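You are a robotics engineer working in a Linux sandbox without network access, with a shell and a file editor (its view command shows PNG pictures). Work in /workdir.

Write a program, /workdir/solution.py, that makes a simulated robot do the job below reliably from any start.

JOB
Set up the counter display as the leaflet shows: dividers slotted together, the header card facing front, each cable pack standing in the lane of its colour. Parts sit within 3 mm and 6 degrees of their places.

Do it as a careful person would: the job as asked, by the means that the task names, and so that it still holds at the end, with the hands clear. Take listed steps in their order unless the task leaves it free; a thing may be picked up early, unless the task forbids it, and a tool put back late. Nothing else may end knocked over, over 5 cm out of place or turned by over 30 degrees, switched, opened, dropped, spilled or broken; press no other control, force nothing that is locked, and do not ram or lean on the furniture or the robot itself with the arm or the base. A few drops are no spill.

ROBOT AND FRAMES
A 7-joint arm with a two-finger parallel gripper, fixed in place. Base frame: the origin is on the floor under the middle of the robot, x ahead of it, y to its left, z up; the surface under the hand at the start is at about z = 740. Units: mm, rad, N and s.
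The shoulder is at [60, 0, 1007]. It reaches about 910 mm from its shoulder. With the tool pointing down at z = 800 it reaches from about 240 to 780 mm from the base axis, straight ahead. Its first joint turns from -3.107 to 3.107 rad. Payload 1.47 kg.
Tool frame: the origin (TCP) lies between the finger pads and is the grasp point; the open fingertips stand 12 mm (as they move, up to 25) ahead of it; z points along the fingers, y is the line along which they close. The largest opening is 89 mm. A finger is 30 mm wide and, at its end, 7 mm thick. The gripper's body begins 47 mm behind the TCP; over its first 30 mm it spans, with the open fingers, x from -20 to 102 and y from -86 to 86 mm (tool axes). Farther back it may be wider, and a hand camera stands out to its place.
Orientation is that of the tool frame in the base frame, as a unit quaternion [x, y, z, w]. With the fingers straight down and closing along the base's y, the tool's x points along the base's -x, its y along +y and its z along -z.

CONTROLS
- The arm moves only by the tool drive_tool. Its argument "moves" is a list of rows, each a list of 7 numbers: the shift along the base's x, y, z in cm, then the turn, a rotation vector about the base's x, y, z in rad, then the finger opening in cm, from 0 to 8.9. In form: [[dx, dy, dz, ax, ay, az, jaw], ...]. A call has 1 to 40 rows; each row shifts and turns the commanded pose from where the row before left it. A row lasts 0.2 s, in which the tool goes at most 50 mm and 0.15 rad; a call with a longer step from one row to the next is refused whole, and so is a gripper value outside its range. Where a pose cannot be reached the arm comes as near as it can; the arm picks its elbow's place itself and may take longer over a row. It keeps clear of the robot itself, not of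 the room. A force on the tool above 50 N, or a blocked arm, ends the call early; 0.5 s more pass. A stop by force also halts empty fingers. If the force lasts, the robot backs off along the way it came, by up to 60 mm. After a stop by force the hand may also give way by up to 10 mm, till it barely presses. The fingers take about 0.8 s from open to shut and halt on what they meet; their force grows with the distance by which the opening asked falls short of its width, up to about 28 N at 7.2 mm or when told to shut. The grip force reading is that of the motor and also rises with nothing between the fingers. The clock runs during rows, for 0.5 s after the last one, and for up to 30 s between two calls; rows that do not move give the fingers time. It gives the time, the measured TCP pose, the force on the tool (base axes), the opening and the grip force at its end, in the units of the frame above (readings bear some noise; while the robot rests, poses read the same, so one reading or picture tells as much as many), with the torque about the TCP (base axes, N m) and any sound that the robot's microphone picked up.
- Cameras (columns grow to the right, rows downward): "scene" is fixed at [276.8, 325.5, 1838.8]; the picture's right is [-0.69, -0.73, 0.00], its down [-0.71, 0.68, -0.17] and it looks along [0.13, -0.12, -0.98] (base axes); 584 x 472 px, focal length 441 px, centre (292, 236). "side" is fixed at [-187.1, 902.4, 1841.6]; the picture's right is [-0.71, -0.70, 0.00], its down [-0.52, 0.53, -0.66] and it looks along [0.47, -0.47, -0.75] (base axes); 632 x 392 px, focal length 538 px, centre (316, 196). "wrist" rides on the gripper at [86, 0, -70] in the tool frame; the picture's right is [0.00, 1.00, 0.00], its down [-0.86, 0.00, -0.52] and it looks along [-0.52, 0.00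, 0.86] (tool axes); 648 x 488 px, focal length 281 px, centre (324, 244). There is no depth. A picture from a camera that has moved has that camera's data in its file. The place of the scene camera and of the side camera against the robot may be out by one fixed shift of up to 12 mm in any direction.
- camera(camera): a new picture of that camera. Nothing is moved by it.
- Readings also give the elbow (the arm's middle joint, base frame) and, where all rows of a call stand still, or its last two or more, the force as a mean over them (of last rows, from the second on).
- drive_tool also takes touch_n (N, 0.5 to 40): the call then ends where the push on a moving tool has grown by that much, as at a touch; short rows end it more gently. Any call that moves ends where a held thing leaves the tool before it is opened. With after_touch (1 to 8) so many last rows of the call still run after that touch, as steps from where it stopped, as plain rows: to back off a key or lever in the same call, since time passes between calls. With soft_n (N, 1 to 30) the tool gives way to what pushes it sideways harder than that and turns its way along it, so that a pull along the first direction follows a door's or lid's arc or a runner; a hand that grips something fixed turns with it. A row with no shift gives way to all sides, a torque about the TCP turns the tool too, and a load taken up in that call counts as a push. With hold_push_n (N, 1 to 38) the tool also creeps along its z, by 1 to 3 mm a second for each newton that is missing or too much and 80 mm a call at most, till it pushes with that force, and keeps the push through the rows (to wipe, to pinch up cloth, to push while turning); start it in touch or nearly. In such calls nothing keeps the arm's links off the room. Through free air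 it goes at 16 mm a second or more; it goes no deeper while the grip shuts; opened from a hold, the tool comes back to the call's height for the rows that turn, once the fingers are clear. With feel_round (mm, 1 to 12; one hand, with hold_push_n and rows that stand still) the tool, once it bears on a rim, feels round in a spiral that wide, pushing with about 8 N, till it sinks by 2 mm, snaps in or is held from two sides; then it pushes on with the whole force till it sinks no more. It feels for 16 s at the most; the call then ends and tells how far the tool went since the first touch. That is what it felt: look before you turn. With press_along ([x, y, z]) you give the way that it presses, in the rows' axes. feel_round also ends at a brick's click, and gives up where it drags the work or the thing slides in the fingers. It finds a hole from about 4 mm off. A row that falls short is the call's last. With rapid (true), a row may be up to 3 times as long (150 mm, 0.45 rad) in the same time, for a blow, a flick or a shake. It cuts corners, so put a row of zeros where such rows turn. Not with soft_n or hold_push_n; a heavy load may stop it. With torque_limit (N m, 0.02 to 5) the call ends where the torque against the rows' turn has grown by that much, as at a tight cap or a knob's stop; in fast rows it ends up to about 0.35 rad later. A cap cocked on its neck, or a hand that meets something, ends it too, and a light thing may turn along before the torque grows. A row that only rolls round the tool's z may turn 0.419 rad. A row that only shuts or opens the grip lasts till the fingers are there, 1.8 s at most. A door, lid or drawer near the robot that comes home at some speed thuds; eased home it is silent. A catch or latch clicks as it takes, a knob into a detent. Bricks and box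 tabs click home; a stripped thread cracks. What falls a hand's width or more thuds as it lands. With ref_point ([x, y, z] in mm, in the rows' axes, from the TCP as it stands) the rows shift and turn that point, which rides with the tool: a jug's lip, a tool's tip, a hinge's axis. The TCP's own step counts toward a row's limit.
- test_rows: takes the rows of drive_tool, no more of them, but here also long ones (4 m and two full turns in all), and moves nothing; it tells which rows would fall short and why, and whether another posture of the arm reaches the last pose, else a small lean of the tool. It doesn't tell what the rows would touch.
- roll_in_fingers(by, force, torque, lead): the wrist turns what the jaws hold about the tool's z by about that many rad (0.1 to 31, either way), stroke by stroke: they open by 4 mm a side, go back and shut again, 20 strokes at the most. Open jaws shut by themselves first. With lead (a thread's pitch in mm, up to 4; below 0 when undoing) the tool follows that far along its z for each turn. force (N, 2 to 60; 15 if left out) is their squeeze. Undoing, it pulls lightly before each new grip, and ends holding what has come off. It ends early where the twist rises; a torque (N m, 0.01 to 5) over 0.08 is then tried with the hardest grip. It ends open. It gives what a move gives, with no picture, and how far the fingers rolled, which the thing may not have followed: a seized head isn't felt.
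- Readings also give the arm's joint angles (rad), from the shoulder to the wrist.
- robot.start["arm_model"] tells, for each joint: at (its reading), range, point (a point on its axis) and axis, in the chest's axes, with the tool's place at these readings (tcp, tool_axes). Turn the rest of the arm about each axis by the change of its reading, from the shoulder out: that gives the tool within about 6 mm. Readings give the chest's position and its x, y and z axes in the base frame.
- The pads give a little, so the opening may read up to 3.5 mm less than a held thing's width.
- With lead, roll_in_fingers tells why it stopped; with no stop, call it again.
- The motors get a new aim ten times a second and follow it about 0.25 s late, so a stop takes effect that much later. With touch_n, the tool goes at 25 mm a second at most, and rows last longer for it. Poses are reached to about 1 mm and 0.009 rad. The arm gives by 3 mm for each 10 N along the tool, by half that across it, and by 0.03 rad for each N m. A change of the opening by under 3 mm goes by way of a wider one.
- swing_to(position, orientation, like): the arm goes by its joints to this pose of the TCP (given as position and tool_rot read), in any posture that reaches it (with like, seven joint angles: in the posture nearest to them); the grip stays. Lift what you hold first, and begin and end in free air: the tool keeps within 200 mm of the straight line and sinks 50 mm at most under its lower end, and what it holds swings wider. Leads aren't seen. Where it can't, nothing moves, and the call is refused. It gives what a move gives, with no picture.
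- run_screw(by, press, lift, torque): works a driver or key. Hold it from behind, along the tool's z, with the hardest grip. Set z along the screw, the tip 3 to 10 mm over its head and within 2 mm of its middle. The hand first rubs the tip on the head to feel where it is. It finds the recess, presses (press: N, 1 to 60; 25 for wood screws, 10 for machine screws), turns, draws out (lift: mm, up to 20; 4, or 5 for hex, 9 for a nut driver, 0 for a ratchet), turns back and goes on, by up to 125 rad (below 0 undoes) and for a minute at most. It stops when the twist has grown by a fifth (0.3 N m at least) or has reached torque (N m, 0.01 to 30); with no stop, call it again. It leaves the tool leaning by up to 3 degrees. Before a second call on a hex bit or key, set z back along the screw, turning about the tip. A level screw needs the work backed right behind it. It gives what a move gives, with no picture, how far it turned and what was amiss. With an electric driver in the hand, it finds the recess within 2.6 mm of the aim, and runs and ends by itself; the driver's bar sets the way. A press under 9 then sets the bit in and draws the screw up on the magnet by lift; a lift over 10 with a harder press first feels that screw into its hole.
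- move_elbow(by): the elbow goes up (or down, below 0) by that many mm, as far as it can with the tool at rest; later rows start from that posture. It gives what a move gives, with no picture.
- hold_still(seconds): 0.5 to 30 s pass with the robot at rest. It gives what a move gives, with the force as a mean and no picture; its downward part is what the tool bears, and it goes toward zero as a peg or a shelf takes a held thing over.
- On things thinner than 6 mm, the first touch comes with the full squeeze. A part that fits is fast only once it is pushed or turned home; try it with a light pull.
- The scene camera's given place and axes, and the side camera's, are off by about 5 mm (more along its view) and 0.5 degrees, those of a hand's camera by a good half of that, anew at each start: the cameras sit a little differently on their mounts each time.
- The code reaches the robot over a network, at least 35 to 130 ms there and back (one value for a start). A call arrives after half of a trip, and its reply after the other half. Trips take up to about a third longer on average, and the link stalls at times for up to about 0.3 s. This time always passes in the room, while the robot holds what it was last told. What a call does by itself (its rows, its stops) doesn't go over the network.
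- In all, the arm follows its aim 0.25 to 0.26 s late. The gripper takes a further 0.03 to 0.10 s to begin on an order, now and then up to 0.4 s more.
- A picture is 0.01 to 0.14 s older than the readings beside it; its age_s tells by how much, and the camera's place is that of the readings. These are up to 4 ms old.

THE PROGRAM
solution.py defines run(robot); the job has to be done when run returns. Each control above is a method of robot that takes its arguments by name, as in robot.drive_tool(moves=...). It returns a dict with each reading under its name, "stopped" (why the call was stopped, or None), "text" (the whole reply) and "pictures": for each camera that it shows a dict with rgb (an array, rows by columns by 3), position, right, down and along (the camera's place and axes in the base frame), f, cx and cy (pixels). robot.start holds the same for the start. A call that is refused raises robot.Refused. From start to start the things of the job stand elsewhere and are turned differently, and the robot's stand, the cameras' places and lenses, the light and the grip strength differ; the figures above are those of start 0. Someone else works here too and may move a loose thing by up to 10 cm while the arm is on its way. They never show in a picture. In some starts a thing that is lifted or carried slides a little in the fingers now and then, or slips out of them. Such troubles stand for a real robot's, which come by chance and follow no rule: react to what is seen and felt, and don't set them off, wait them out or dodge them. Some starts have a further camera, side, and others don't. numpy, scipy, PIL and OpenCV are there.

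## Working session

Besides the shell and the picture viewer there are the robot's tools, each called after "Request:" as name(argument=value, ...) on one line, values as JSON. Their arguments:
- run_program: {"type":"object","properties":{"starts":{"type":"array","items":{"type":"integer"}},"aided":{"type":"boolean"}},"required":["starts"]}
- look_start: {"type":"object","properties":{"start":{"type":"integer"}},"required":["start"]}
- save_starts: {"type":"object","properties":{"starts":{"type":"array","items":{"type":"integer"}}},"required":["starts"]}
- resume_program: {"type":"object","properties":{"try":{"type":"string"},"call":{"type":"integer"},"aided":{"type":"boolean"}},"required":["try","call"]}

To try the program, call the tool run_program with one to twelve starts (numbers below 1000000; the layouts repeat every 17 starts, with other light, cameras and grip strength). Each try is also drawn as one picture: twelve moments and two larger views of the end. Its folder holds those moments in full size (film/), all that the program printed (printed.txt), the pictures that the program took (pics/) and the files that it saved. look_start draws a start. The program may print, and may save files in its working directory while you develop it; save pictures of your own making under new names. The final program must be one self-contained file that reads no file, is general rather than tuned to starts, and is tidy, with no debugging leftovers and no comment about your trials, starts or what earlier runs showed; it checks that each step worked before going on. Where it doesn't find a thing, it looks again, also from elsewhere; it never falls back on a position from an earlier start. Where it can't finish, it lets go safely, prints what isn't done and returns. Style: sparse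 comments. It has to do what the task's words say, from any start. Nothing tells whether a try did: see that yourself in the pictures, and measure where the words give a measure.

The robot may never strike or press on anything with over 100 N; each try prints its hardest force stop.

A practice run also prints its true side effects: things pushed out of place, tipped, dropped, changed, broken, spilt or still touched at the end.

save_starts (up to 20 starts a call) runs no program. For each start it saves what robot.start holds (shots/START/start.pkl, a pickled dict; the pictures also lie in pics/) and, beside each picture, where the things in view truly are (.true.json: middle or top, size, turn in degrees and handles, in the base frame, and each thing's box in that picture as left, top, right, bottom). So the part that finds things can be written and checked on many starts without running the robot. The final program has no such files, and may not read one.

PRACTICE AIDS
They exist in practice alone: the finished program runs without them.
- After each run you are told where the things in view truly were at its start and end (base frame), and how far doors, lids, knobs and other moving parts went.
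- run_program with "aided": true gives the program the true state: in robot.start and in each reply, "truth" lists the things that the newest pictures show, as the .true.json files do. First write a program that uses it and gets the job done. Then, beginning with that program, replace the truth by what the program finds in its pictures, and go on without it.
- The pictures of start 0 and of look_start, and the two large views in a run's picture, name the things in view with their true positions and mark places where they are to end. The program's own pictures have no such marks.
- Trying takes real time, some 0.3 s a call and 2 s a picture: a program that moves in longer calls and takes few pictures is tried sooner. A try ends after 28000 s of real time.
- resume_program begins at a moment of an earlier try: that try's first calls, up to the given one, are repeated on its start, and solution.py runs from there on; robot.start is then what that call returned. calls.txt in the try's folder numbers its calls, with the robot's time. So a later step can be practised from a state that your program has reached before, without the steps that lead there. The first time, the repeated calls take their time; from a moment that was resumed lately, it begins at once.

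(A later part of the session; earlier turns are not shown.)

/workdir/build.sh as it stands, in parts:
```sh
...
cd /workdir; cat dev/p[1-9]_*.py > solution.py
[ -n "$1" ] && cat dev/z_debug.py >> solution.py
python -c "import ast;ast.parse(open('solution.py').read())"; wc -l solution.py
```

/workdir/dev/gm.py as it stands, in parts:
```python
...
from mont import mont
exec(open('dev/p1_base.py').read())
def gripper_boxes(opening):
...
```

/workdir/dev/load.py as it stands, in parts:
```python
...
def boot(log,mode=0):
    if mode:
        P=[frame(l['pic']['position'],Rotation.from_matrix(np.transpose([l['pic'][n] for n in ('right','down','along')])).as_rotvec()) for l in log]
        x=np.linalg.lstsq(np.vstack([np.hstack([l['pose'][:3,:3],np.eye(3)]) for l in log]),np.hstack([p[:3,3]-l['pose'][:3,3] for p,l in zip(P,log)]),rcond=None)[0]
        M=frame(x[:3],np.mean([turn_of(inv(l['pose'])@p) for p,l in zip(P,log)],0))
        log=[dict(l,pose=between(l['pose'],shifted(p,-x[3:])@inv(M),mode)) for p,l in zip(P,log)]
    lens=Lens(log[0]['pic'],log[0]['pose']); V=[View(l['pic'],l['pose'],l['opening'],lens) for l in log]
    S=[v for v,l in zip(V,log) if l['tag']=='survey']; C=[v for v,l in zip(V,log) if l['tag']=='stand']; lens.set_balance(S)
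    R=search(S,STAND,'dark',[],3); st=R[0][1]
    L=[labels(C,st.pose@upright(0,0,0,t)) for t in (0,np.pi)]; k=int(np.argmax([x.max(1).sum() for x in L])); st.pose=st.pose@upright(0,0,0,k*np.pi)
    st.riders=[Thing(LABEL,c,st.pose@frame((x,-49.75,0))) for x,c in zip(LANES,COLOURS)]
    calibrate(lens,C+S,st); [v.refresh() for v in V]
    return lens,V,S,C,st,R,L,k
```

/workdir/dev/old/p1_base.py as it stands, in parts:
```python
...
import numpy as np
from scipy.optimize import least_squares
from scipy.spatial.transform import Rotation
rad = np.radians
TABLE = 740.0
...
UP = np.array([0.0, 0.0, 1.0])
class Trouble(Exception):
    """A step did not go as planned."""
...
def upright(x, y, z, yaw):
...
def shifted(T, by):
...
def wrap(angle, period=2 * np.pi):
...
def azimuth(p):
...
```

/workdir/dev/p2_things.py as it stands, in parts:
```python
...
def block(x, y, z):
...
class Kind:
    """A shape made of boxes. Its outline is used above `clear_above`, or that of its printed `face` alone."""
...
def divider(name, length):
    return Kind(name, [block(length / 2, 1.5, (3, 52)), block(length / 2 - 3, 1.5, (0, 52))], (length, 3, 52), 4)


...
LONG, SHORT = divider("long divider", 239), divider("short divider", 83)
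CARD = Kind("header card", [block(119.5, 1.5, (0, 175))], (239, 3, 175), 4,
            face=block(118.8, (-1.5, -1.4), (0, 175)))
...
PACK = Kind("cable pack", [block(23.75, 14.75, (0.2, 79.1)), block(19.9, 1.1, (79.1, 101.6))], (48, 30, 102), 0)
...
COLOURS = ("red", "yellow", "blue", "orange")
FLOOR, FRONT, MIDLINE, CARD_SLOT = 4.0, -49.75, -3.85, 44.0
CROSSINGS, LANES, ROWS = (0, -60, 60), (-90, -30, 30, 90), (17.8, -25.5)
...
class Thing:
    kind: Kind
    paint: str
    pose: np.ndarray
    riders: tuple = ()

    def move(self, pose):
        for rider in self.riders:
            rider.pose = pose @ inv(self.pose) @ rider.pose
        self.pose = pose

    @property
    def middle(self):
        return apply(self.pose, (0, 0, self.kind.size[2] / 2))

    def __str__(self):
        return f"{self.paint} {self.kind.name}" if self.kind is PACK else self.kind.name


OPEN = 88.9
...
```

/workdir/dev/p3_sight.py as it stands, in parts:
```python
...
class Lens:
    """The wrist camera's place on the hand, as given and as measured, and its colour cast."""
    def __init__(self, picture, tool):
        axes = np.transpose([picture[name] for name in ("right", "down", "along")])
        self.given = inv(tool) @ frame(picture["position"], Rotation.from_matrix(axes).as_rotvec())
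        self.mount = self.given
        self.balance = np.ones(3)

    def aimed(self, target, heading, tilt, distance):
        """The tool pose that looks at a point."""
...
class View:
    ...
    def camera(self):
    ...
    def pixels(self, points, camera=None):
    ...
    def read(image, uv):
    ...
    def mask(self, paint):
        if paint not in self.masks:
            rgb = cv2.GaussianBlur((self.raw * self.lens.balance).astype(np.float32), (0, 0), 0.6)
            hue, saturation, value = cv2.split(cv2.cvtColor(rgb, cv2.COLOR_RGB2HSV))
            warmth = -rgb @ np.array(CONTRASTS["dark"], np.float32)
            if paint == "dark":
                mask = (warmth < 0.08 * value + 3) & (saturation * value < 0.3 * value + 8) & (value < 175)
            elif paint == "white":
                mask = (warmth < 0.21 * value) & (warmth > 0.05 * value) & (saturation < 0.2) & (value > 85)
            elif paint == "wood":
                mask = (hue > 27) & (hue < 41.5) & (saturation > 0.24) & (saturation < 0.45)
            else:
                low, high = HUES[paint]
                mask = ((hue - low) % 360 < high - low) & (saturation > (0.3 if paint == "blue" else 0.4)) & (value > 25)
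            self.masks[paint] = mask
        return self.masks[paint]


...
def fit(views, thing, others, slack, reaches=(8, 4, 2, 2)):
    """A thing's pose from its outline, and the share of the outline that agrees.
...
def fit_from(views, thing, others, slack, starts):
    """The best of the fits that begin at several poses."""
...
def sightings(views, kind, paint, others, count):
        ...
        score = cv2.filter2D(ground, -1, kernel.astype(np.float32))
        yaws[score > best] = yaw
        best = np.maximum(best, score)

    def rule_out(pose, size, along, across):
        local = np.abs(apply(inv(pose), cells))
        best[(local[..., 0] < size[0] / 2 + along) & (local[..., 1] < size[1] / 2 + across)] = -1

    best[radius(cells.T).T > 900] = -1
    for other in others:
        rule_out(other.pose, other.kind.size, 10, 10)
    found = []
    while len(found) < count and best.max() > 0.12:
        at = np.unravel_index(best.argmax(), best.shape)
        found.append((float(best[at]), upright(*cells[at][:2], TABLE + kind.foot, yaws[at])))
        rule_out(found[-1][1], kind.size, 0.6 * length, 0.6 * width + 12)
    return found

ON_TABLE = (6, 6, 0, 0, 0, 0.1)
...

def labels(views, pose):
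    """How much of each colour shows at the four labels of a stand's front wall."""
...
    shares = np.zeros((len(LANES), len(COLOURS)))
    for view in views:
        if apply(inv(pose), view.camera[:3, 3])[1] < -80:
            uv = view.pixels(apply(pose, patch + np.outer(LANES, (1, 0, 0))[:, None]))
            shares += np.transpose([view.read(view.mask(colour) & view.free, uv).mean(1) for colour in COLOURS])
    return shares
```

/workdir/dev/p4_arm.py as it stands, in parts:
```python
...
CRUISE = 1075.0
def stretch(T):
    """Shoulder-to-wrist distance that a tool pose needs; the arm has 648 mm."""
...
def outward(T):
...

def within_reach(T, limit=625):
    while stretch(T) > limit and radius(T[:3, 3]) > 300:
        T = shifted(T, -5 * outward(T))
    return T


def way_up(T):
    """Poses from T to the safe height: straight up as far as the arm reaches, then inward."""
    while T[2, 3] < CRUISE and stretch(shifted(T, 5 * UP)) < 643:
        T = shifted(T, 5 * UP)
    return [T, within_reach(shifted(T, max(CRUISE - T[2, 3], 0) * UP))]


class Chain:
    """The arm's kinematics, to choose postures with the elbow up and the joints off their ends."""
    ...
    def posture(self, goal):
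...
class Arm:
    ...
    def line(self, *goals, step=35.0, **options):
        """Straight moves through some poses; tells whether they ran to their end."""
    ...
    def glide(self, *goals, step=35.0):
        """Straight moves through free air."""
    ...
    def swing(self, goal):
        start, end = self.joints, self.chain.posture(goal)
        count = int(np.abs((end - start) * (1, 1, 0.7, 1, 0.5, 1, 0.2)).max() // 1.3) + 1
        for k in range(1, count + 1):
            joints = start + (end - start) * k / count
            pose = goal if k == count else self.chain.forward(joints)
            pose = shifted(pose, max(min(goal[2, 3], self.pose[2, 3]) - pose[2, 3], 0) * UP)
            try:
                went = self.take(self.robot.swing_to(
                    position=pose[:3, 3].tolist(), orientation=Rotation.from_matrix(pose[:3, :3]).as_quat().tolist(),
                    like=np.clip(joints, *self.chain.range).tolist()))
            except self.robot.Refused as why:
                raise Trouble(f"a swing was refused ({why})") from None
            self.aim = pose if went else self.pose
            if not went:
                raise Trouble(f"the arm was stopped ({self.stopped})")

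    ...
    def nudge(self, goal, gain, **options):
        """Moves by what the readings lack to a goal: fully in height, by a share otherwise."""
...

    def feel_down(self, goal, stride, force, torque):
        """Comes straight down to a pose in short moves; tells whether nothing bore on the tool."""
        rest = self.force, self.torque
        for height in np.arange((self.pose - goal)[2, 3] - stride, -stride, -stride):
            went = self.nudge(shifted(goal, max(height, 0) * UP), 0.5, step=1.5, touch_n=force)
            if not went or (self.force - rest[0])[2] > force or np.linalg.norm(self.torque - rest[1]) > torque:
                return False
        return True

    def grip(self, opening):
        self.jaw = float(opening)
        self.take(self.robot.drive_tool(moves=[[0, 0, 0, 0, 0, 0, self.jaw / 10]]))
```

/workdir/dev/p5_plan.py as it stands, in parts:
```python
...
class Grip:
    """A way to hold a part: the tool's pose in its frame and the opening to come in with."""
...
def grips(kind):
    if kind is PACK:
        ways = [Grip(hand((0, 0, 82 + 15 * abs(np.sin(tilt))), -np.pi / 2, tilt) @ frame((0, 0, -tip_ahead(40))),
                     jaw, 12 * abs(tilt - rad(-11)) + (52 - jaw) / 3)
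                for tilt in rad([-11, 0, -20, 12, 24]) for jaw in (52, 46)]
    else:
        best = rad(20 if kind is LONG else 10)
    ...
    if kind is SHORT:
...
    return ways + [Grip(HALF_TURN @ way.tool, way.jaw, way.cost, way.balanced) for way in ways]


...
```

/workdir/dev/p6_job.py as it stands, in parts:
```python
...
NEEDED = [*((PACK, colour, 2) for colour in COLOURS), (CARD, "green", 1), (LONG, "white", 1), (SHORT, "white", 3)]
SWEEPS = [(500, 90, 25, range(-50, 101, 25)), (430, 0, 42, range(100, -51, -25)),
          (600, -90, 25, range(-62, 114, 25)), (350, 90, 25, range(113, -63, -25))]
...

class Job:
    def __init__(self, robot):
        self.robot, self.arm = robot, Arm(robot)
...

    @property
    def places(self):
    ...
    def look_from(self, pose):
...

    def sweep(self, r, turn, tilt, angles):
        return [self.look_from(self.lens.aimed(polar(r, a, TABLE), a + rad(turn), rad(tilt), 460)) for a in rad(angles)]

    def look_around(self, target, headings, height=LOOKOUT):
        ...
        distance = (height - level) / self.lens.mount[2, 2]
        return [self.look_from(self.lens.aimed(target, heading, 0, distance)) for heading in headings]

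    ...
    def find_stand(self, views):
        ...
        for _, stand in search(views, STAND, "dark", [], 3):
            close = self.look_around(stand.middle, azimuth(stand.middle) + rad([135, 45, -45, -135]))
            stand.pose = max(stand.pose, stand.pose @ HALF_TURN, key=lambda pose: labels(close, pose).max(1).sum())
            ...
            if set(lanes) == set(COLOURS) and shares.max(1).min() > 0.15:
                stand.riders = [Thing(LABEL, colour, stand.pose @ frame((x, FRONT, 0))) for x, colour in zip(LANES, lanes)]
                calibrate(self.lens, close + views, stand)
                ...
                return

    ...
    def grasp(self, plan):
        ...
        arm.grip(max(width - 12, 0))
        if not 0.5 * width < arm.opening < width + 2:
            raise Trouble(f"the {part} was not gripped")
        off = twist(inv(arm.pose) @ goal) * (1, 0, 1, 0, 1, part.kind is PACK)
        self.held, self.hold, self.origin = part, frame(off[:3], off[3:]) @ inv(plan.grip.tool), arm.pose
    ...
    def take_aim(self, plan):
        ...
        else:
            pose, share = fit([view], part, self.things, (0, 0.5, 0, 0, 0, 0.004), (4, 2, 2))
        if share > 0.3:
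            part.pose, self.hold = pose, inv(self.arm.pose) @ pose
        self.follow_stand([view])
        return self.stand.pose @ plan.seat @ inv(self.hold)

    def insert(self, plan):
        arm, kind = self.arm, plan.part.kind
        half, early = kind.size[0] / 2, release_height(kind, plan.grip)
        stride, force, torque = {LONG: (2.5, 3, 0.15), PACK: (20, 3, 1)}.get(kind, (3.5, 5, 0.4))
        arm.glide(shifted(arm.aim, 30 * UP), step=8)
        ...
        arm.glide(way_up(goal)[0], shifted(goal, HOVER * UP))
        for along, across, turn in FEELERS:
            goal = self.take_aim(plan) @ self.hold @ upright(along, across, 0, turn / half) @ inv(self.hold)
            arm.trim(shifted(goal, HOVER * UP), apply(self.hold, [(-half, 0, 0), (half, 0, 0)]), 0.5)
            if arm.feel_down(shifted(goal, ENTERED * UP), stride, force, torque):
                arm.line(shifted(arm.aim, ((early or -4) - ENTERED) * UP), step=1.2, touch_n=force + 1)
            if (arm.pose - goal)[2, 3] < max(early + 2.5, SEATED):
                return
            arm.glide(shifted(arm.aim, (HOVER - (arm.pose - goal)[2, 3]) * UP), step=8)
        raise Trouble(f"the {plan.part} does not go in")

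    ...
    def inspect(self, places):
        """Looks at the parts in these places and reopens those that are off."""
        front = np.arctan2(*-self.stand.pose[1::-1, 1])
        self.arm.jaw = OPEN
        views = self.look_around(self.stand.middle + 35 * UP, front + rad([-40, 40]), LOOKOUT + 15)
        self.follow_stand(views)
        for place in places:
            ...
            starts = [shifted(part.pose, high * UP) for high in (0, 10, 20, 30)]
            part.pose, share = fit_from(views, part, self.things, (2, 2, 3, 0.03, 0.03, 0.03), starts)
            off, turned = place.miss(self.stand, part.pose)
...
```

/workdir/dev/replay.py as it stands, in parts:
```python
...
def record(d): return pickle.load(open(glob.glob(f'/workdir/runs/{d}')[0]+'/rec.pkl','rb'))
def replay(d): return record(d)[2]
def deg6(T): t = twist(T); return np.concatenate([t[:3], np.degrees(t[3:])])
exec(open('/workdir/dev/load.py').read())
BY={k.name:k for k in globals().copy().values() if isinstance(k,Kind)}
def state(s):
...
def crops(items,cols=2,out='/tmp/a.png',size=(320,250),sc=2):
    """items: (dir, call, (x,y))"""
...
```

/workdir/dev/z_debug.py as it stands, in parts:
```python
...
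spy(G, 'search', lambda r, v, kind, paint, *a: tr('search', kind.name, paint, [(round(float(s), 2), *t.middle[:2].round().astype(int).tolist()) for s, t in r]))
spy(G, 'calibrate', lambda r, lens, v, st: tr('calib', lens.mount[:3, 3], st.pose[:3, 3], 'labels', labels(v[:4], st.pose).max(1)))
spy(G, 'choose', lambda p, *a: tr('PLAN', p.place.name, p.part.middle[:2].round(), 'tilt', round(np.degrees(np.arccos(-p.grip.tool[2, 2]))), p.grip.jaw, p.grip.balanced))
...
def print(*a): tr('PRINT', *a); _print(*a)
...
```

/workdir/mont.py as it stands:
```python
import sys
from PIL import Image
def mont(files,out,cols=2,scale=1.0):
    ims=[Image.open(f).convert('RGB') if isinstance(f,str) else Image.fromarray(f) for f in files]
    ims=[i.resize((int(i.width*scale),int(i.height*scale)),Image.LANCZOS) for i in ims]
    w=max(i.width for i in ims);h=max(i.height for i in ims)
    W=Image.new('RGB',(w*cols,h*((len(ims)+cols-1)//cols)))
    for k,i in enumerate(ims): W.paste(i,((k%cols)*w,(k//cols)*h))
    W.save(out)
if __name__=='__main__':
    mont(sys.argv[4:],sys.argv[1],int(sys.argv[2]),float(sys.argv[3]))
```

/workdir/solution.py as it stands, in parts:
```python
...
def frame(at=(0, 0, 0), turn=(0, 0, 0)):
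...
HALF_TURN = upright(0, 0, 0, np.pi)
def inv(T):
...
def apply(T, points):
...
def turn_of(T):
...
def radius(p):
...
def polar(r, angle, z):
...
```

```bash
cd /workdir && cat > /tmp/v4.py <<'E'
exec(open('/workdir/dev/replay.py').read())
for d in ('012_start49','012_start34'):
    SN=replay(d); K=list(SN)
    P=[frame(SN[c]['pic']['position'],Rotation.from_matrix(np.transpose([SN[c]['pic'][n] for n in ('right','down','along')])).as_rotvec()) for c in K]; Q=[SN[c]['pose'] for c in K]
    A=np.vstack([np.hstack([q[:3,:3],np.eye(3)]) for q in Q]); b=np.hstack([p[:3,3]-q[:3,3] for p,q in zip(P,Q)])
    x=np.linalg.lstsq(A,b,rcond=None)[0]; r=(b-A@x).reshape(-1,3); w=np.array([turn_of(inv(q)@p) for p,q in zip(P,Q)]); w=(w-w.mean(0))*1000
    print(d,x,r.std(0),w.std(0))
    for c,a,e in zip(K,r,w):
        if c>40 or d[-1]=='9': print(c,int(SN[c]['pose'][2,3]),a.round(1),e.round(1),SN[c]['pic']['age_s'],end=' | ')
    print()
    if d[-1]=='9': break
E
python /tmp/v4.py; python - <<'E'
import pickle
st,L,SN=pickle.load(open('/workdir/runs/012_start49/rec.pkl','rb'))
print(L[103][2]['text'][:900]); print({k:v for k,v in L[104][2]['pictures']['wrist'].items() if k!='rgb'}); print(L[104][2]['text'][:300])
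E
```

```text
012_start49 [ 86.27  -0.03 -69.78  -0.46   1.25  -0.04] [0.26 0.27 0.41] [1.35 1.16 1.11]
3 1097 [-0.5 -1.  -0.2] [ 1.9 -0.   2.2] 0.017 | 5 1097 [-0.1 -0.4  0.3] [0.4 0.5 0.3] 0.02 | 7 1097 [ 0.3 -0.1  0.3] [ 0.9 -0.3  2.2] 0.038 | 9 1097 [0.2 0.2 0.8] [ 0.3  0.3 -0. ] 0.044 | 11 1098 [0.1 0.2 0.1] [2.3 1.1 0.1] 0.043 | 13 1096 [-0.1 -0.1  0.1] [-0.9 -0.5  0.1] 0.046 | 15 1097 [ 0.4 -0.1  0.3] [-0.6  1.  -0.3] 0.049 | 18 963 [0.1 0.  0.2] [-0.3  0.  -0.1] 0.027 | 22 962 [ 0.1 -0.1 -0.2] [-1.4 -0.9  0.6] 0.048 | 26 963 [ 0.   0.2 -0.3] [-1.2 -0.7 -1.4] 0.018 | 30 961 [-0.4  0.2 -0.4] [ 1.3  0.5 -0.6] 0.031 | 33 1084 [ 0.3  0.1 -0.1] [-1.7 -0.8  1.7] 0.037 | 35 1085 [0.2 0.3 0. ] [-0.4 -2.4 -1. ] 0.049 | 37 1085 [ 0.4 -0.4  0.4] [ 1.7 -1.6 -0.6] 0.034 | 39 1085 [-0.1  0.6  0.2] [-2.2  1.2 -2.2] 0.046 | 41 1085 [-0.1  0.2 -0.2] [-0.8  2.8  0.2] 0.032 | 43 1085 [0.2 0.4 0.2] [-2.6  0.7 -0.9] 0.034 | 45 1085 [-0.2  0.1  0.3] [ 0.5  1.4 -0.1] 0.043 | 49 876 [0.3 0.3 0.3] [1.5 0.7 1.7] 0.031 | 56 1076 [-0.1  0.3  0.1] [-2.2 -0.   0.4] 0.026 | 58 869 [-0.5  0.4  0.1] [-0.  -1.1 -2.6] 0.038 | 86 981 [-0.4 -0.2  0. ] [ 1.9  0.5 -1.2] 0.035 | 91 978 [ 0.4 -0.1  0. ] [1.  1.4 0.5] 0.023 | 95 883 [ 0.1 -0.1 -0.7] [ 0.7 -3.7 -1. ] 0.03 | 103 1077 [-0.3  0.   0.1] [0.8 1.4 0.4] 0.028 | 105 872 [ 0.3 -0.1  0.3] [-1.1 -0.3  1.5] 0.028 | 128 882 [ 0.1  0.  -0.3] [-0.5  0.9  0.5] 0.02 | 136 1075 [-0.   0.   0.5] [ 1.2 -0.6  0.2] 0.022 | 138 875 [ 0.1 -0.  -0.2] [-0.7  0.5  0.5] 0.034 | 161 879 [-0.4 -0.4 -1.5] [ 1.4 -0.8 -0.6] 0.033 | 169 1078 [ 0.  -0.1  0.2] [-1.  -0.1  1.1] 0.039 | 171 869 [ 0.1 -0.1 -0.1] [-0.8  0.1  0.1] 0.041 | 195 979 [-0.1 -0.  -0.6] [-0.7 -0.8  0.7] 0.037 | 200 978 [-0.   0.   0.3] [-1.5 -0.  -0.3] 0.029 | 205 886 [-0.3 -0.3 -0.3] [ 2.7 -0.4 -1.8]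 0.05 | 
clock: 182.8
position: [284.0, 415.6, 872.3]
tool_rot: [0.988, 0.125, 0.087, -0.01]
contact_force: [0.0, -0.2, -0.5]
wrist_torque: [0.02, 0.0, 0.0]
grip_width: 2.8
grip_force: 25.2
joint angles: [1.129, 0.068, -0.01, 2.286, -0.213, 0.686, 1.028]
elbow: [91.9, 65.8, 1295.8]
joints allow a turn about the tool's z of: [1.92, -4.014]
chest position: [-0.0, -0.1, 1007.2]
chest axes: [[1.0, 0.0, 0.0], [0.0, 1.0, 0.0], [0.0, 0.0, 1.0]]
{'position': array([354.3, 435.1, 956.3]), 'right': array([ 0.2476, -0.9689,  0.0023]), 'down': array([-0.9039, -0.2302,  0.3606]), 'along': array([-0.3489, -0.0914, -0.9327]), 'f': 280.7, 'cx': 324.0, 'cy': 244.0, 'age_s': 0.028}
taken
```

```bash
cd /workdir && for s in 43 34 44; do echo == $s; sed -n '10,200p' runs/012_start$s/trace.txt | grep -E "PLAN|CATCH|seated|INSP|PRINT|fit stand" | cut -c1-100 | sed 's/  */ /g; s/fit stand/fs/' | awk '{ if ($2=="fs") printf "{%s %s %s %s %s} ", $1,$3,$4,$5,$6; else print }' | head -34; done
```

```text
== 43
46 PLAN long divider [509. 380.] tilt 20 16 True
{57 0.94 [ 0.9 0.2} {59 0.96 [-0.7 -0.4 -0.} 82 seated [-0.5 0. -0.5 0.1 -0.1 0. ] w 2.70
{92 0.80 [ 0. 0.5} 92 INSPECT long divider True [-0.2 0.4 -1.8] [1.9 0.1]
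92 PLAN short divider at 60 mm [459. 440.] tilt 10 16 True
{103 0.92 [ 0.5 -0.6} {105 0.68 [ 0.2 -0.2} 123 seated [-0.3 -0.1 22. -0.1 0.2 -0. ] w 3.00
126 PLAN short divider at 0 mm [459. 320.] tilt 10 16 True
{136 0.86 [ 0.5 -0.4} {138 0.60 [-0.6 0.1 0.} 153 seated [-0.1 -1.1 22.5 -0. 0. -0.3] w 2.90
156 PLAN short divider at -60 mm [559. 380.] tilt 10 16 True
{167 0.93 [ 0. -0.4} {169 0.66 [-0.2 0.1 0.} 185 seated [-0.5 0.6 22.6 -0.1 0.3 -0.2] w 2.70
{195 0.84 [-0.7 -0.5 -0.} 195 INSPECT short divider at 0 mm True [ 0.4 0.3 -0.2] [0.4 0.5]
195 INSPECT short divider at -60 mm True [-0.8 0.1 -0.1] [1. 0.9]
195 INSPECT short divider at 60 mm False [-0.8 7.4 0.6] [4. 7.6]
195 PLAN short divider at 60 mm [537. 48.] tilt 10 16 False
202 PRINT Trying again: the short divider was not gripped.
204 PRINT Stopped: the arm did not get there (stopped in row 5: the held thing left the tool; the co
204 PRINT Not done: short divider at 60 mm; header card; red pack, back row; yellow pack, back row; 
== 34
44 PLAN long divider [509. 580.] tilt 20 16 True
{56 0.95 [-0.7 0.3 0.} {58 0.96 [-0.1 -0.5 0.} 78 CATCH [ 0.9 0.3 3.5 0.1 -0.2 -0. ] [-0.7 0.5 0.2] [ 0. 2. -2.]
{80 0.96 [-1.3 0.5 0.} 100 seated [ 0.6 -0.8 -0.3 -0.1 0.4 -0.2] w 2.90
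{110 0.82 [-1.2 1.2 0.} 110 INSPECT long divider True [ 0.2 0.3 -2. ] [2. 0.2]
110 PLAN short divider at 60 mm [460. 520.] tilt 10 16 True
{122 0.73 [ 0.3 -0.9} {124 0.55 [-0.4 0.7 0.} 141 seated [ 0. 0.8 21.8 0.1 -0.1 0.2] w 2.80
144 PLAN short divider at 0 mm [459. 641.] tilt 20 16 True
{157 0.56 [ 0.9 -0.3} {159 0.61 [-0.9 0.2 -0.} 177 seated [ 0. -0.8 23.4 -0.1 -0. -0. ] w 2.80
180 PLAN short divider at -60 mm [559. 580.] tilt 25 16 True
{190 0.68 [ 1. 0.2} {192 0.68 [-1.1 1.3 -0.} 210 seated [ 0. 0. 22.9 -0.2 0.2 -0. ] w 2.90
{220 0.82 [ 1. -1.2} 220 INSPECT short divider at 0 mm True [-0.1 -0.7 -0.9] [1. 0.9]
220 INSPECT short divider at -60 mm False [-0.8 -6.8 -0.2] [3.7 7.3]
220 INSPECT short divider at 60 mm False [-0.4 5.7 -0.4] [2.9 6.4]
220 PLAN short divider at -60 mm [482. 329.] tilt 10 16 False
{231 0.00 [-0. -0.5 0.} 231 PRINT Trying again: the stand is not where it was.
243 CATCH [ 0.9 -0.4 8.1 0.4 0.1 -0.4] [-0.3 0.4 -1.5] [34. -9. 3.]
246 PLAN short divider at -60 mm [483. 328.] tilt 20 16 False
253 PRINT Trying again: the short divider was not gripped.
255 PLAN short divider at -60 mm [484. 326.] tilt 20 16 False
{265 0.00 [ -5. -13.8} 265 PRINT Trying again: the stand is not where it was.
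280 CATCH [ 0.2 0.4 5.1 -0.1 -0.5 0.3] [-0.2 0.5 -2.8] [22. -6. -2.]
283 PLAN short divider at -60 mm [485. 324.] tilt 15 16 False
286 PRINT Trying again: the short divider is not where it was.
287 PLAN short divider at -60 mm [485. 324.] tilt 15 16 False
292 PRINT Trying again: the hand met something on its way to the short divider.
293 PRINT Stopped: a step would not work.
293 PRINT Not done: short divider at -60 mm; short divider at 60 mm; header card; red pack, back row
== 44
45 PLAN long divider [127. 664.] tilt 20 16 True
{56 0.95 [ 0.2 -0.} {58 0.96 [-0.8 -0.1 0.} 72 CATCH [ 0.4 -0.5 10.8 -0.1 -0.1 -0. ] [ 0.1 -0.9 -0.2] [-1. -2. 1.]
{74 0.96 [-0.8 0.3 -0.} 92 CATCH [-0.5 -0.1 9.7 0. -0.2 -0.1] [-0.3 -0.3 0.9] [ 6. -7. -5.]
{94 0.96 [-0.5 -0. 0.} 107 CATCH [ 0.7 0. 12.1 0.2 0.2 -0. ] [0.3 0.6 1.3] [ 2. 0. -2.]
{109 0.96 [ 0.4 -0.2} 126 CATCH [-0.2 -0.5 13. -0. -0. 0.4] [-0.1 0.2 -0.1] [ 4. 1. -1.]
{128 0.97 [ 0.4 0.9} 145 CATCH [ 0.1 0.4 11.8 0. -0.3 0. ] [-0.6 0.5 -0.2] [ 1. -2. -3.]
{147 0.96 [-0.4 -0.5 0.} 170 seated [-1.1 0.4 5.6 -0.2 0.2 0. ] w 2.80
{180 0.56 [ 0.8 -0.1} 180 INSPECT long divider False [-1.4 0.5 23.7] [23.6 3.2]
180 PLAN long divider [309. 373.] tilt 20 16 True
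184 PRINT Trying again: the long divider is not where it was.
185 PLAN long divider [309. 373.] tilt 20 16 True
188 PRINT Trying again: the long divider is not where it was.
189 PLAN long divider [309. 373.] tilt 20 16 True
192 PRINT Trying again: the long divider is not where it was.
193 PLAN long divider [309. 373.] tilt 20 16 True
196 PRINT Trying again: the long divider is not where it was.
197 PLAN long divider [309. 373.] tilt 20 16 True
200 PRINT Trying again: the long divider is not where it was.
201 PRINT Stopped: a step would not work.
201 PRINT Not done: long divider; short divider at 0 mm; short divider at -60 mm; short divider at 6
```

```bash
cd /workdir && cat > /tmp/v4.py <<'E'
exec(open('/workdir/dev/replay.py').read())
import sys
for d in sys.argv[1:]:
    SN=replay(d); print(d)
    for c,s in SN.items():
        h=[t for t in s['things'] if t[3]]
        if h:
            k,p,T,_=h[0]; th=Thing(BY[k],p,T); c0=[t for t in s['truth'] if t['name']==str(th)]
            if c0:
                t=min(c0,key=lambda t:np.linalg.norm(t['centre']-th.middle)); print(c,str(th)[:5],(apply(inv(T),t['centre'])-(0,0,th.kind.size[2]/2)).round(1),t['tilt'],end=' | ')
    print()
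E
cp /tmp/v4.py dev/held.py; python dev/held.py 012_start44 012_start34 012_start43 012_start49; python - <<'E'
exec(open('/workdir/dev/replay.py').read())
crops([('012_start44',58,(244,90)),('012_start44',147,(244,90)),('012_start49',58,(244,90)),('012_start34',58,(244,90))],cols=4,size=(160,300),sc=2)
E
```

```text
012_start44
56 long  [ 0.5  0.4 -5.1] 1 | 58 long  [ 0.8 -0.1 -5.6] 1 | 74 long  [ 0.9 -0.5 -5.2] 1 | 94 long  [ 0.7  0.7 -5.5] 1 | 109 long  [ 0.9  0.4 -5.6] 1 | 128 long  [ 1.3  0.5 -5.8] 0 | 147 long  [ 1.  -0.1 -5.6] 0 | 
012_start34
56 long  [ 0.4 -0.5  0.3] 0 | 58 long  [ 0.2 -0.  -0.4] 0 | 80 long  [ 0.  -0.9 -0.1] 1 | 122 short [-1.1 -1.   0.4] 0 | 124 short [-0.6 -0.6  0.5] 0 | 157 short [-0.7 -0.5 -5.8] 2 | 159 short [-0.2 -0.5 -6.2] 2 | 190 short [-0.7 -0.4  0.6] 0 | 192 short [-0.3 -0.5 -0.4] 0 | 231 short [2.9 0.9 1. ] 1 | 265 short [-0.3  1.3 -8.6] 4 | 
012_start43
57 long  [ 0.4  0.5 -0.1] 0 | 59 long  [ 0.1 -0.5  0.2] 0 | 103 short [ 0.3 -0.   0.3] 0 | 105 short [ 0.3  0.4 -0.2] 0 | 136 short [-0.4  0.1  0.4] 0 | 138 short [0.6 0.1 0.3] 0 | 167 short [0.  0.2 0.6] 0 | 169 short [ 0.1  0.6 -0.5] 0 | 
012_start49
56 long  [-0.3 -0.2 -0.1] 0 | 58 long  [-0.4  0.4  0.6] 0 | 103 short [-1.3  0.4  0.5] 0 | 105 short [-1.7  0.9  0.3] 0 | 136 short [-0.6  0.3  0.7] 0 | 138 short [-0.8 -0.1  0.1] 0 | 169 short [-1.4 -0.  -0.2] 0 | 171 short [-1.9  0.2 -0.1] 0 | 
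```

View /tmp/a.png

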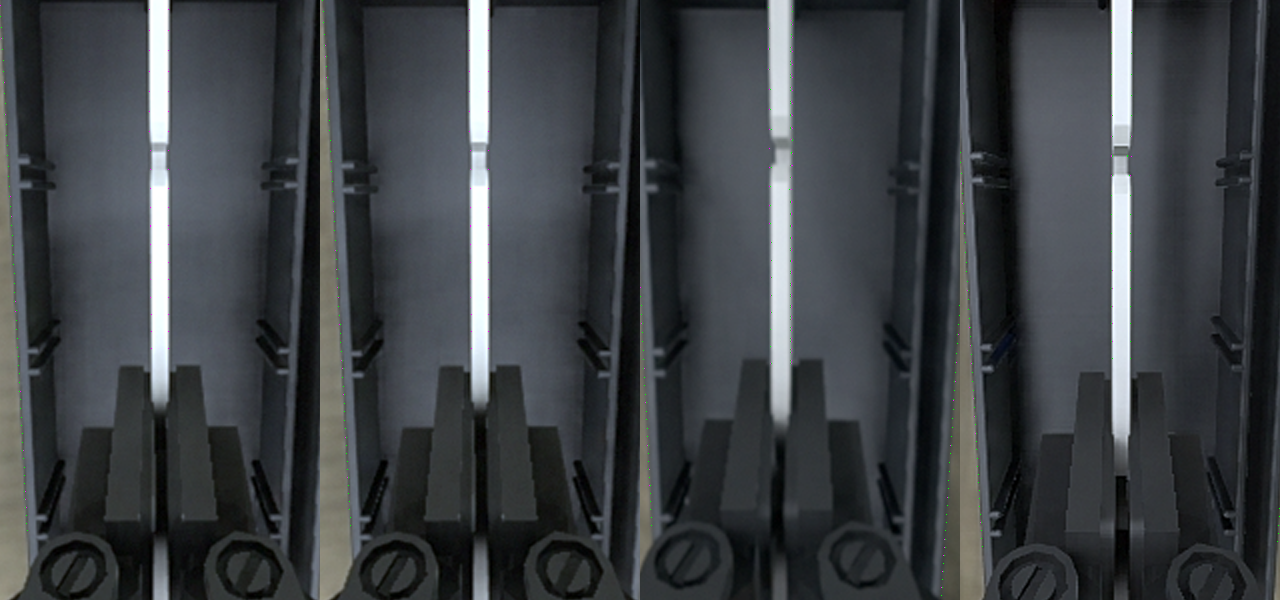

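```bash
cd /workdir && grep -h calib runs/012_*/trace.txt; python - <<'E'
p='dev/p3_sight.py'; s=open(p).read()
s=s.replace('''                mask = (warmth < 0.21 * value) & (warmth > 0.05 * value) & (saturation < 0.2) & (value > 85)''','''                mask = (warmth < 0.21 * value) & (saturation < 0.2) & (value > np.where(warmth > 0.05 * value, 85, 165))''')
s=s.replace("    best[radius(cells.T).T > 900] = -1\n","    best[np.abs(radius(cells.T).T - 530) > 370] = -1\n")
a=s.index("def labels(")
s=s[:a]+'''def read_labels(views, pose):
    """The colours of the four labels on a stand's front wall, and how clear the faintest is."""
    patch = np.array([(x, FRONT, z) for x in range(-20, 21, 4) for z in range(14, 34, 4)])
    shares = np.zeros((len(LANES), len(COLOURS)))
    for view in views:
        if apply(inv(pose), view.camera[:3, 3])[1] < -80:
            uv = view.pixels(apply(pose, patch + np.outer(LANES, (1, 0, 0))[:, None]))
            shares += np.transpose([view.read(view.mask(colour) & view.free, uv).mean(1) for colour in COLOURS])
    lanes, colours = linear_sum_assignment(-shares)
    return [COLOURS[k] for k in colours], shares[lanes, colours].min()


'''
open(p,'w').write(s)

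p='dev/p1_base.py'; s=open(p).read()
s=s.replace("import least_squares","import least_squares, linear_sum_assignment")
open(p,'w').write(s)

p='dev/p2_things.py'; s=open(p).read()
s=s.replace('''    return Kind(name, [block(length / 2, 1.5, (3, 52)), block(length / 2 - 3, 1.5, (0, 52))], (length, 3, 52), 4)''','''    return Kind(name, [block(length / 2, 1.5, (0, 52))], (length, 3, 52), 4, clear_above=10)''')
open(p,'w').write(s)

p='dev/p4_arm.py'; s=open(p).read()
s=s.replace('''def within_reach(T, limit=625):
    while stretch(T) > limit and radius(T[:3, 3]) > 300:
        T = shifted(T, -5 * outward(T))
    return T
''','''def cramp(T):
    """How far the wrist is inside the circle where the elbow swings out behind the robot."""
    return max(290 - radius(apply(T, (0, 0, -247))), 0)


def within_reach(T):
    while stretch(T) > 625 and radius(T[:3, 3]) > 300:
        T = shifted(T, -5 * outward(T))
    return shifted(T, cramp(T) * outward(T))
''')
s=s.replace('''straight up as far as the arm reaches, then inward."""
    while T[2, 3] < CRUISE and''','''straight up as far as the arm easily goes, then aslant."""
    while T[2, 3] < CRUISE - min(2 * cramp(T), 90) and''')
s=s.replace('''            except self.robot.Refused as why:
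                raise Trouble(f"a swing was refused ({why})") from None
            self.aim = pose if went else self.pose
            if not went:
                raise Trouble(f"the arm was stopped ({self.stopped})")''','''            except self.robot.Refused:
                went = self.line(pose)
            self.aim = pose if went else self.pose
            if not went:
                raise Trouble(f"the arm did not get there ({self.stopped or 'out of reach'})")''')
a=s.index("    def feel_down("); b=s.index("    def grip(")
s=s[:a]+'''    def feel_down(self, goal, stride, force, torque):
        """Comes straight down to a pose in short moves; tells whether nothing bore on the tool."""
        rest = self.force, self.torque
        for height in np.arange((self.pose - goal)[2, 3] - stride, -stride, -stride):
            went = self.nudge(shifted(goal, max(height, 0) * UP), 0.5, step=1.5, touch_n=12 if stride < 4 else force)
            if not went or (self.force - rest[0])[2] > force or np.linalg.norm(self.torque - rest[1]) > torque:
                return False
        return True

'''+s[b:]
open(p,'w').write(s)

p='dev/p5_plan.py'; s=open(p).read()
s=s.replace("ways += [Grip(shifted(way.tool, (-27, 0, 0)), 16, way.cost + 12, False) for way in ways]","ways += [Grip(shifted(way.tool, (-off, 0, 0)), 16, way.cost + off * 0.6, False)\n                 for way in ways for off in (19, 27)]")
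open(p,'w').write(s)

p='dev/p6_job.py'; s=open(p).read()
a=s.index("SWEEPS = "); b=s.index("class Job")
s=s[:a]+'''SWEEPS = [(540, 90, range(-50, 101, 25)), (370, -90, range(85, -66, -25)),
          (440, 90, range(-62, 114, 25)), (620, -90, range(113, -63, -25))]
LOOKOUT, HOVER, ENTERED, SEATED = 965.0, 72.0, 32.0, 20.0
FEELERS = [(0, 0), (0, 0), (0, 0), (1.2, 0), (-1.2, 0), (0, 1.2), (0, -1.2), (2.2, 0), (-2.2, 0), (0, 0)]


'''+s[b:]
s=s.replace('''    def sweep(self, r, turn, tilt, angles):
        return [self.look_from(self.lens.aimed(polar(r, a, TABLE), a + rad(turn), rad(tilt), 460)) for a in rad(angles)]
''','''    def sweep(self, r, turn, angles):
        return [self.look_from(self.lens.aimed(polar(r, a, TABLE), a + rad(turn), rad(25), 460)) for a in rad(angles)]
''')
s=s.replace('''        return [self.look_from(self.lens.aimed(target, heading, 0, distance)) for heading in headings]''','''        headings = sorted(headings, key=lambda heading: wrap(azimuth(target) - heading))
        return [self.look_from(self.lens.aimed(target, heading, 0, distance)) for heading in headings]''')
a=s.index("            close = self.look_around(stand.middle"); b=s.index("                stand.riders = [")
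s=s[:a]+'''            close = self.look_around(stand.middle, stand.front + rad([0, 90, 180, 270]))
            poses = [fit_from(close, stand, [], ON_TABLE, [pose])[0] for pose in (stand.pose, stand.pose @ HALF_TURN)]
            stand.pose = max(poses, key=lambda pose: read_labels(close, pose)[1])
            lanes, clearness = read_labels(close, stand.pose)
            if clearness > 0.1:
'''+s[b:]
s=s.replace('''        if not 0.5 * width < arm.opening < width + 2:
''','''        if not 0.5 * width < arm.opening < width + 2:
            arm.grip(plan.grip.jaw)
''')
s=s.replace('''        else:
            pose, share = fit([view], part, self.things, (0, 0.5, 0, 0, 0, 0.004), (4, 2, 2))
        if share > 0.3:
            part.pose, self.hold = pose, inv(self.arm.pose) @ pose
''','''            if share > 0.3:
                part.pose, self.hold = pose, inv(self.arm.pose) @ pose
        elif part.kind is not CARD:
            # A held divider lies in the tool's middle plane, so any offset seen is the camera's.
            pose, share = fit([view], part, self.things, (0, 0.5, 0, 0, 0, 0), (4, 2, 2))
            if share > 0.5:
                self.lens.mount = shifted(self.lens.mount, (part.pose - pose)[:3, 3] @ self.arm.pose[:3, :3])
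''')
s=s.replace("{LONG: (2.5, 3, 0.15), PACK: (20, 3, 1)}.get(kind, (3.5, 5, 0.4))","(20, 3, 1) if kind is PACK else (2.5, 4, 0.2)")
s=s.replace('''        for along, across, turn in FEELERS:
''','''        along = 0.0
        for across, turn in FEELERS:
''')
s=s.replace('''                return
            arm.glide(shifted(arm.aim, (HOVER''','''                return
            along += 0.8 * np.clip(arm.torque @ (goal @ self.hold)[:3, 1] / 0.15, -1, 1)
            arm.glide(shifted(arm.aim, (HOVER''')
s=s.replace("step=1.2, touch_n=force + 1)","step=1.2, touch_n=5)")
s=s.replace('''        front = np.arctan2(*-self.stand.pose[1::-1, 1])
        self.arm.jaw = OPEN
        views = self.look_around(self.stand.middle + 35 * UP, front + rad([-40, 40]), LOOKOUT + 15)
''','''        dividers = places[0].paint == "white"
        headings = self.stand.front + rad([-40, 140 if dividers else 40])
        self.arm.jaw = OPEN
        views = self.look_around(self.stand.middle + 35 * UP, headings, LOOKOUT + 15)
''')
s=s.replace("(2, 2, 3, 0.03, 0.03, 0.03), starts)","(2, 2, 3, 0 if dividers else 0.03, 0.03, 0.03), starts)")
open(p,'w').write(s)

p='dev/p2_things.py'; s=open(p).read()
s=s.replace('''    def __str__''','''    @property
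    def front(self):
        """The heading that its front faces."""
        return np.arctan2(-self.pose[1, 1], -self.pose[0, 1])

    def __str__''')
open(p,'w').write(s)
p='dev/z_debug.py'; s=open(p).read()
s=s.replace("labels(v[:4], st.pose).max(1)","read_labels(v[:4], st.pose)[1]")
open(p,'w').write(s)
p='dev/load.py'; s=open(p).read()
s=s.replace("L=[labels(C,st.pose@upright(0,0,0,t)) for t in (0,np.pi)]; k=int(np.argmax([x.max(1).sum() for x in L]))","L=[read_labels(C,st.pose@upright(0,0,0,t))[1] for t in (0,np.pi)]; k=int(np.argmax(L))")
open(p,'w').write(s)
E
cat > /tmp/v5.py <<'E'
exec(open('/workdir/dev/replay.py').read())
st,L,SN=record('012_start49'); T0=frame(st['position'],Rotation.from_quat(st['tool_rot']).as_rotvec()); ch=Chain(st,T0); lens=Lens(st['pictures']['wrist'],T0)
for r,t,A in SWEEPS:
    T=within_reach(lens.aimed(polar(r,0.3,TABLE),0.3+rad(t),rad(25),460)); print(r,T[:3,3],stretch(T),ch.posture(T))
for d,cs in (('012_start44',(49,58,184)),('012_start49',(49,95,161))):
  SN=replay(d)
  for c in cs:
    v,th=state(SN[c]); t=min((t for t in th if t.paint=='white'),key=lambda t:np.linalg.norm((t.pose-v.tool)[:2,3])); p,sh=fit([v],t,th,(4,4,.3,.01,0,.06)); print(d,c,t,round(sh,2),deg6(inv(t.pose)@p))
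E
python /tmp/v5.py; ./build.sh d
```

```text
31 calib [ 85.5   1.  -63.3] [542.  287.7 740.2] labels [0.7 1.  0.9 0.8]
29 calib [ 85.3  -1.4 -65.1] [491.1 270.2 740.2] labels [0.8 1.  0.9 0.7]
30 calib [ 83.7  -1.3 -66.8] [220.2 467.3 739.9] labels [0.7 1.  0.8 0.8]
30 calib [ 84.7   0.8 -65. ] [502.9  93.2 740.3] labels [0.7 1.  0.8 0.7]
30 calib [ 84.6  -0.2 -67.4] [309.9 369.9 740.1] labels [0.7 1.  0.9 0.6]
31 calib [ 86.4  -1.8 -65.6] [219.2 534.2 740.3] labels [0.7 1.  0.8 0.7]
30 calib [ 84.4   3.4 -67.1] [275.5 474.6 739.7] labels [0.7 1.  0.8 0.7]
540 [ 574.52  159.21 1097.24] 568.6220957326914 [ 0.1   0.26  0.01  1.39  0.43  1.58 -1.78]
370 [ 414.84  109.72 1097.24] 443.30350095550597 [ 0.56 -0.31  0.01  2.02 -0.42  1.55  1.87]
440 [ 478.99  129.65 1097.24] 490.6797289522583 [ 0.07 -0.09 -0.    1.81  0.42  1.53 -1.84]
620 [ 634.56  177.69 1097.24] 620.82266658344 [ 0.49  0.54 -0.02  0.98 -0.42  1.69  1.71]
012_start44 49 long divider 0.96 [ 0.09 -0.09 -0.16 -0.04  0.   -0.02]
012_start44 58 long divider 0.97 [ 0.   -0.04 -0.06  0.    0.    0.04]
012_start44 184 long divider 0.66 [-11.13  -4.03  -0.02   0.17  -0.    -0.6 ]
012_start49 49 long divider 0.96 [ 0.05 -0.06 -0.11 -0.03 -0.    0.  ]
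012_start49 95 short divider 0.96 [-0.03 -0.08 -0.1  -0.07 -0.    0.02]
012_start49 161 short divider 0.96 [ 0.01 -0.09 -0.07 -0.09 -0.   -0.02]
1115 solution.py
```

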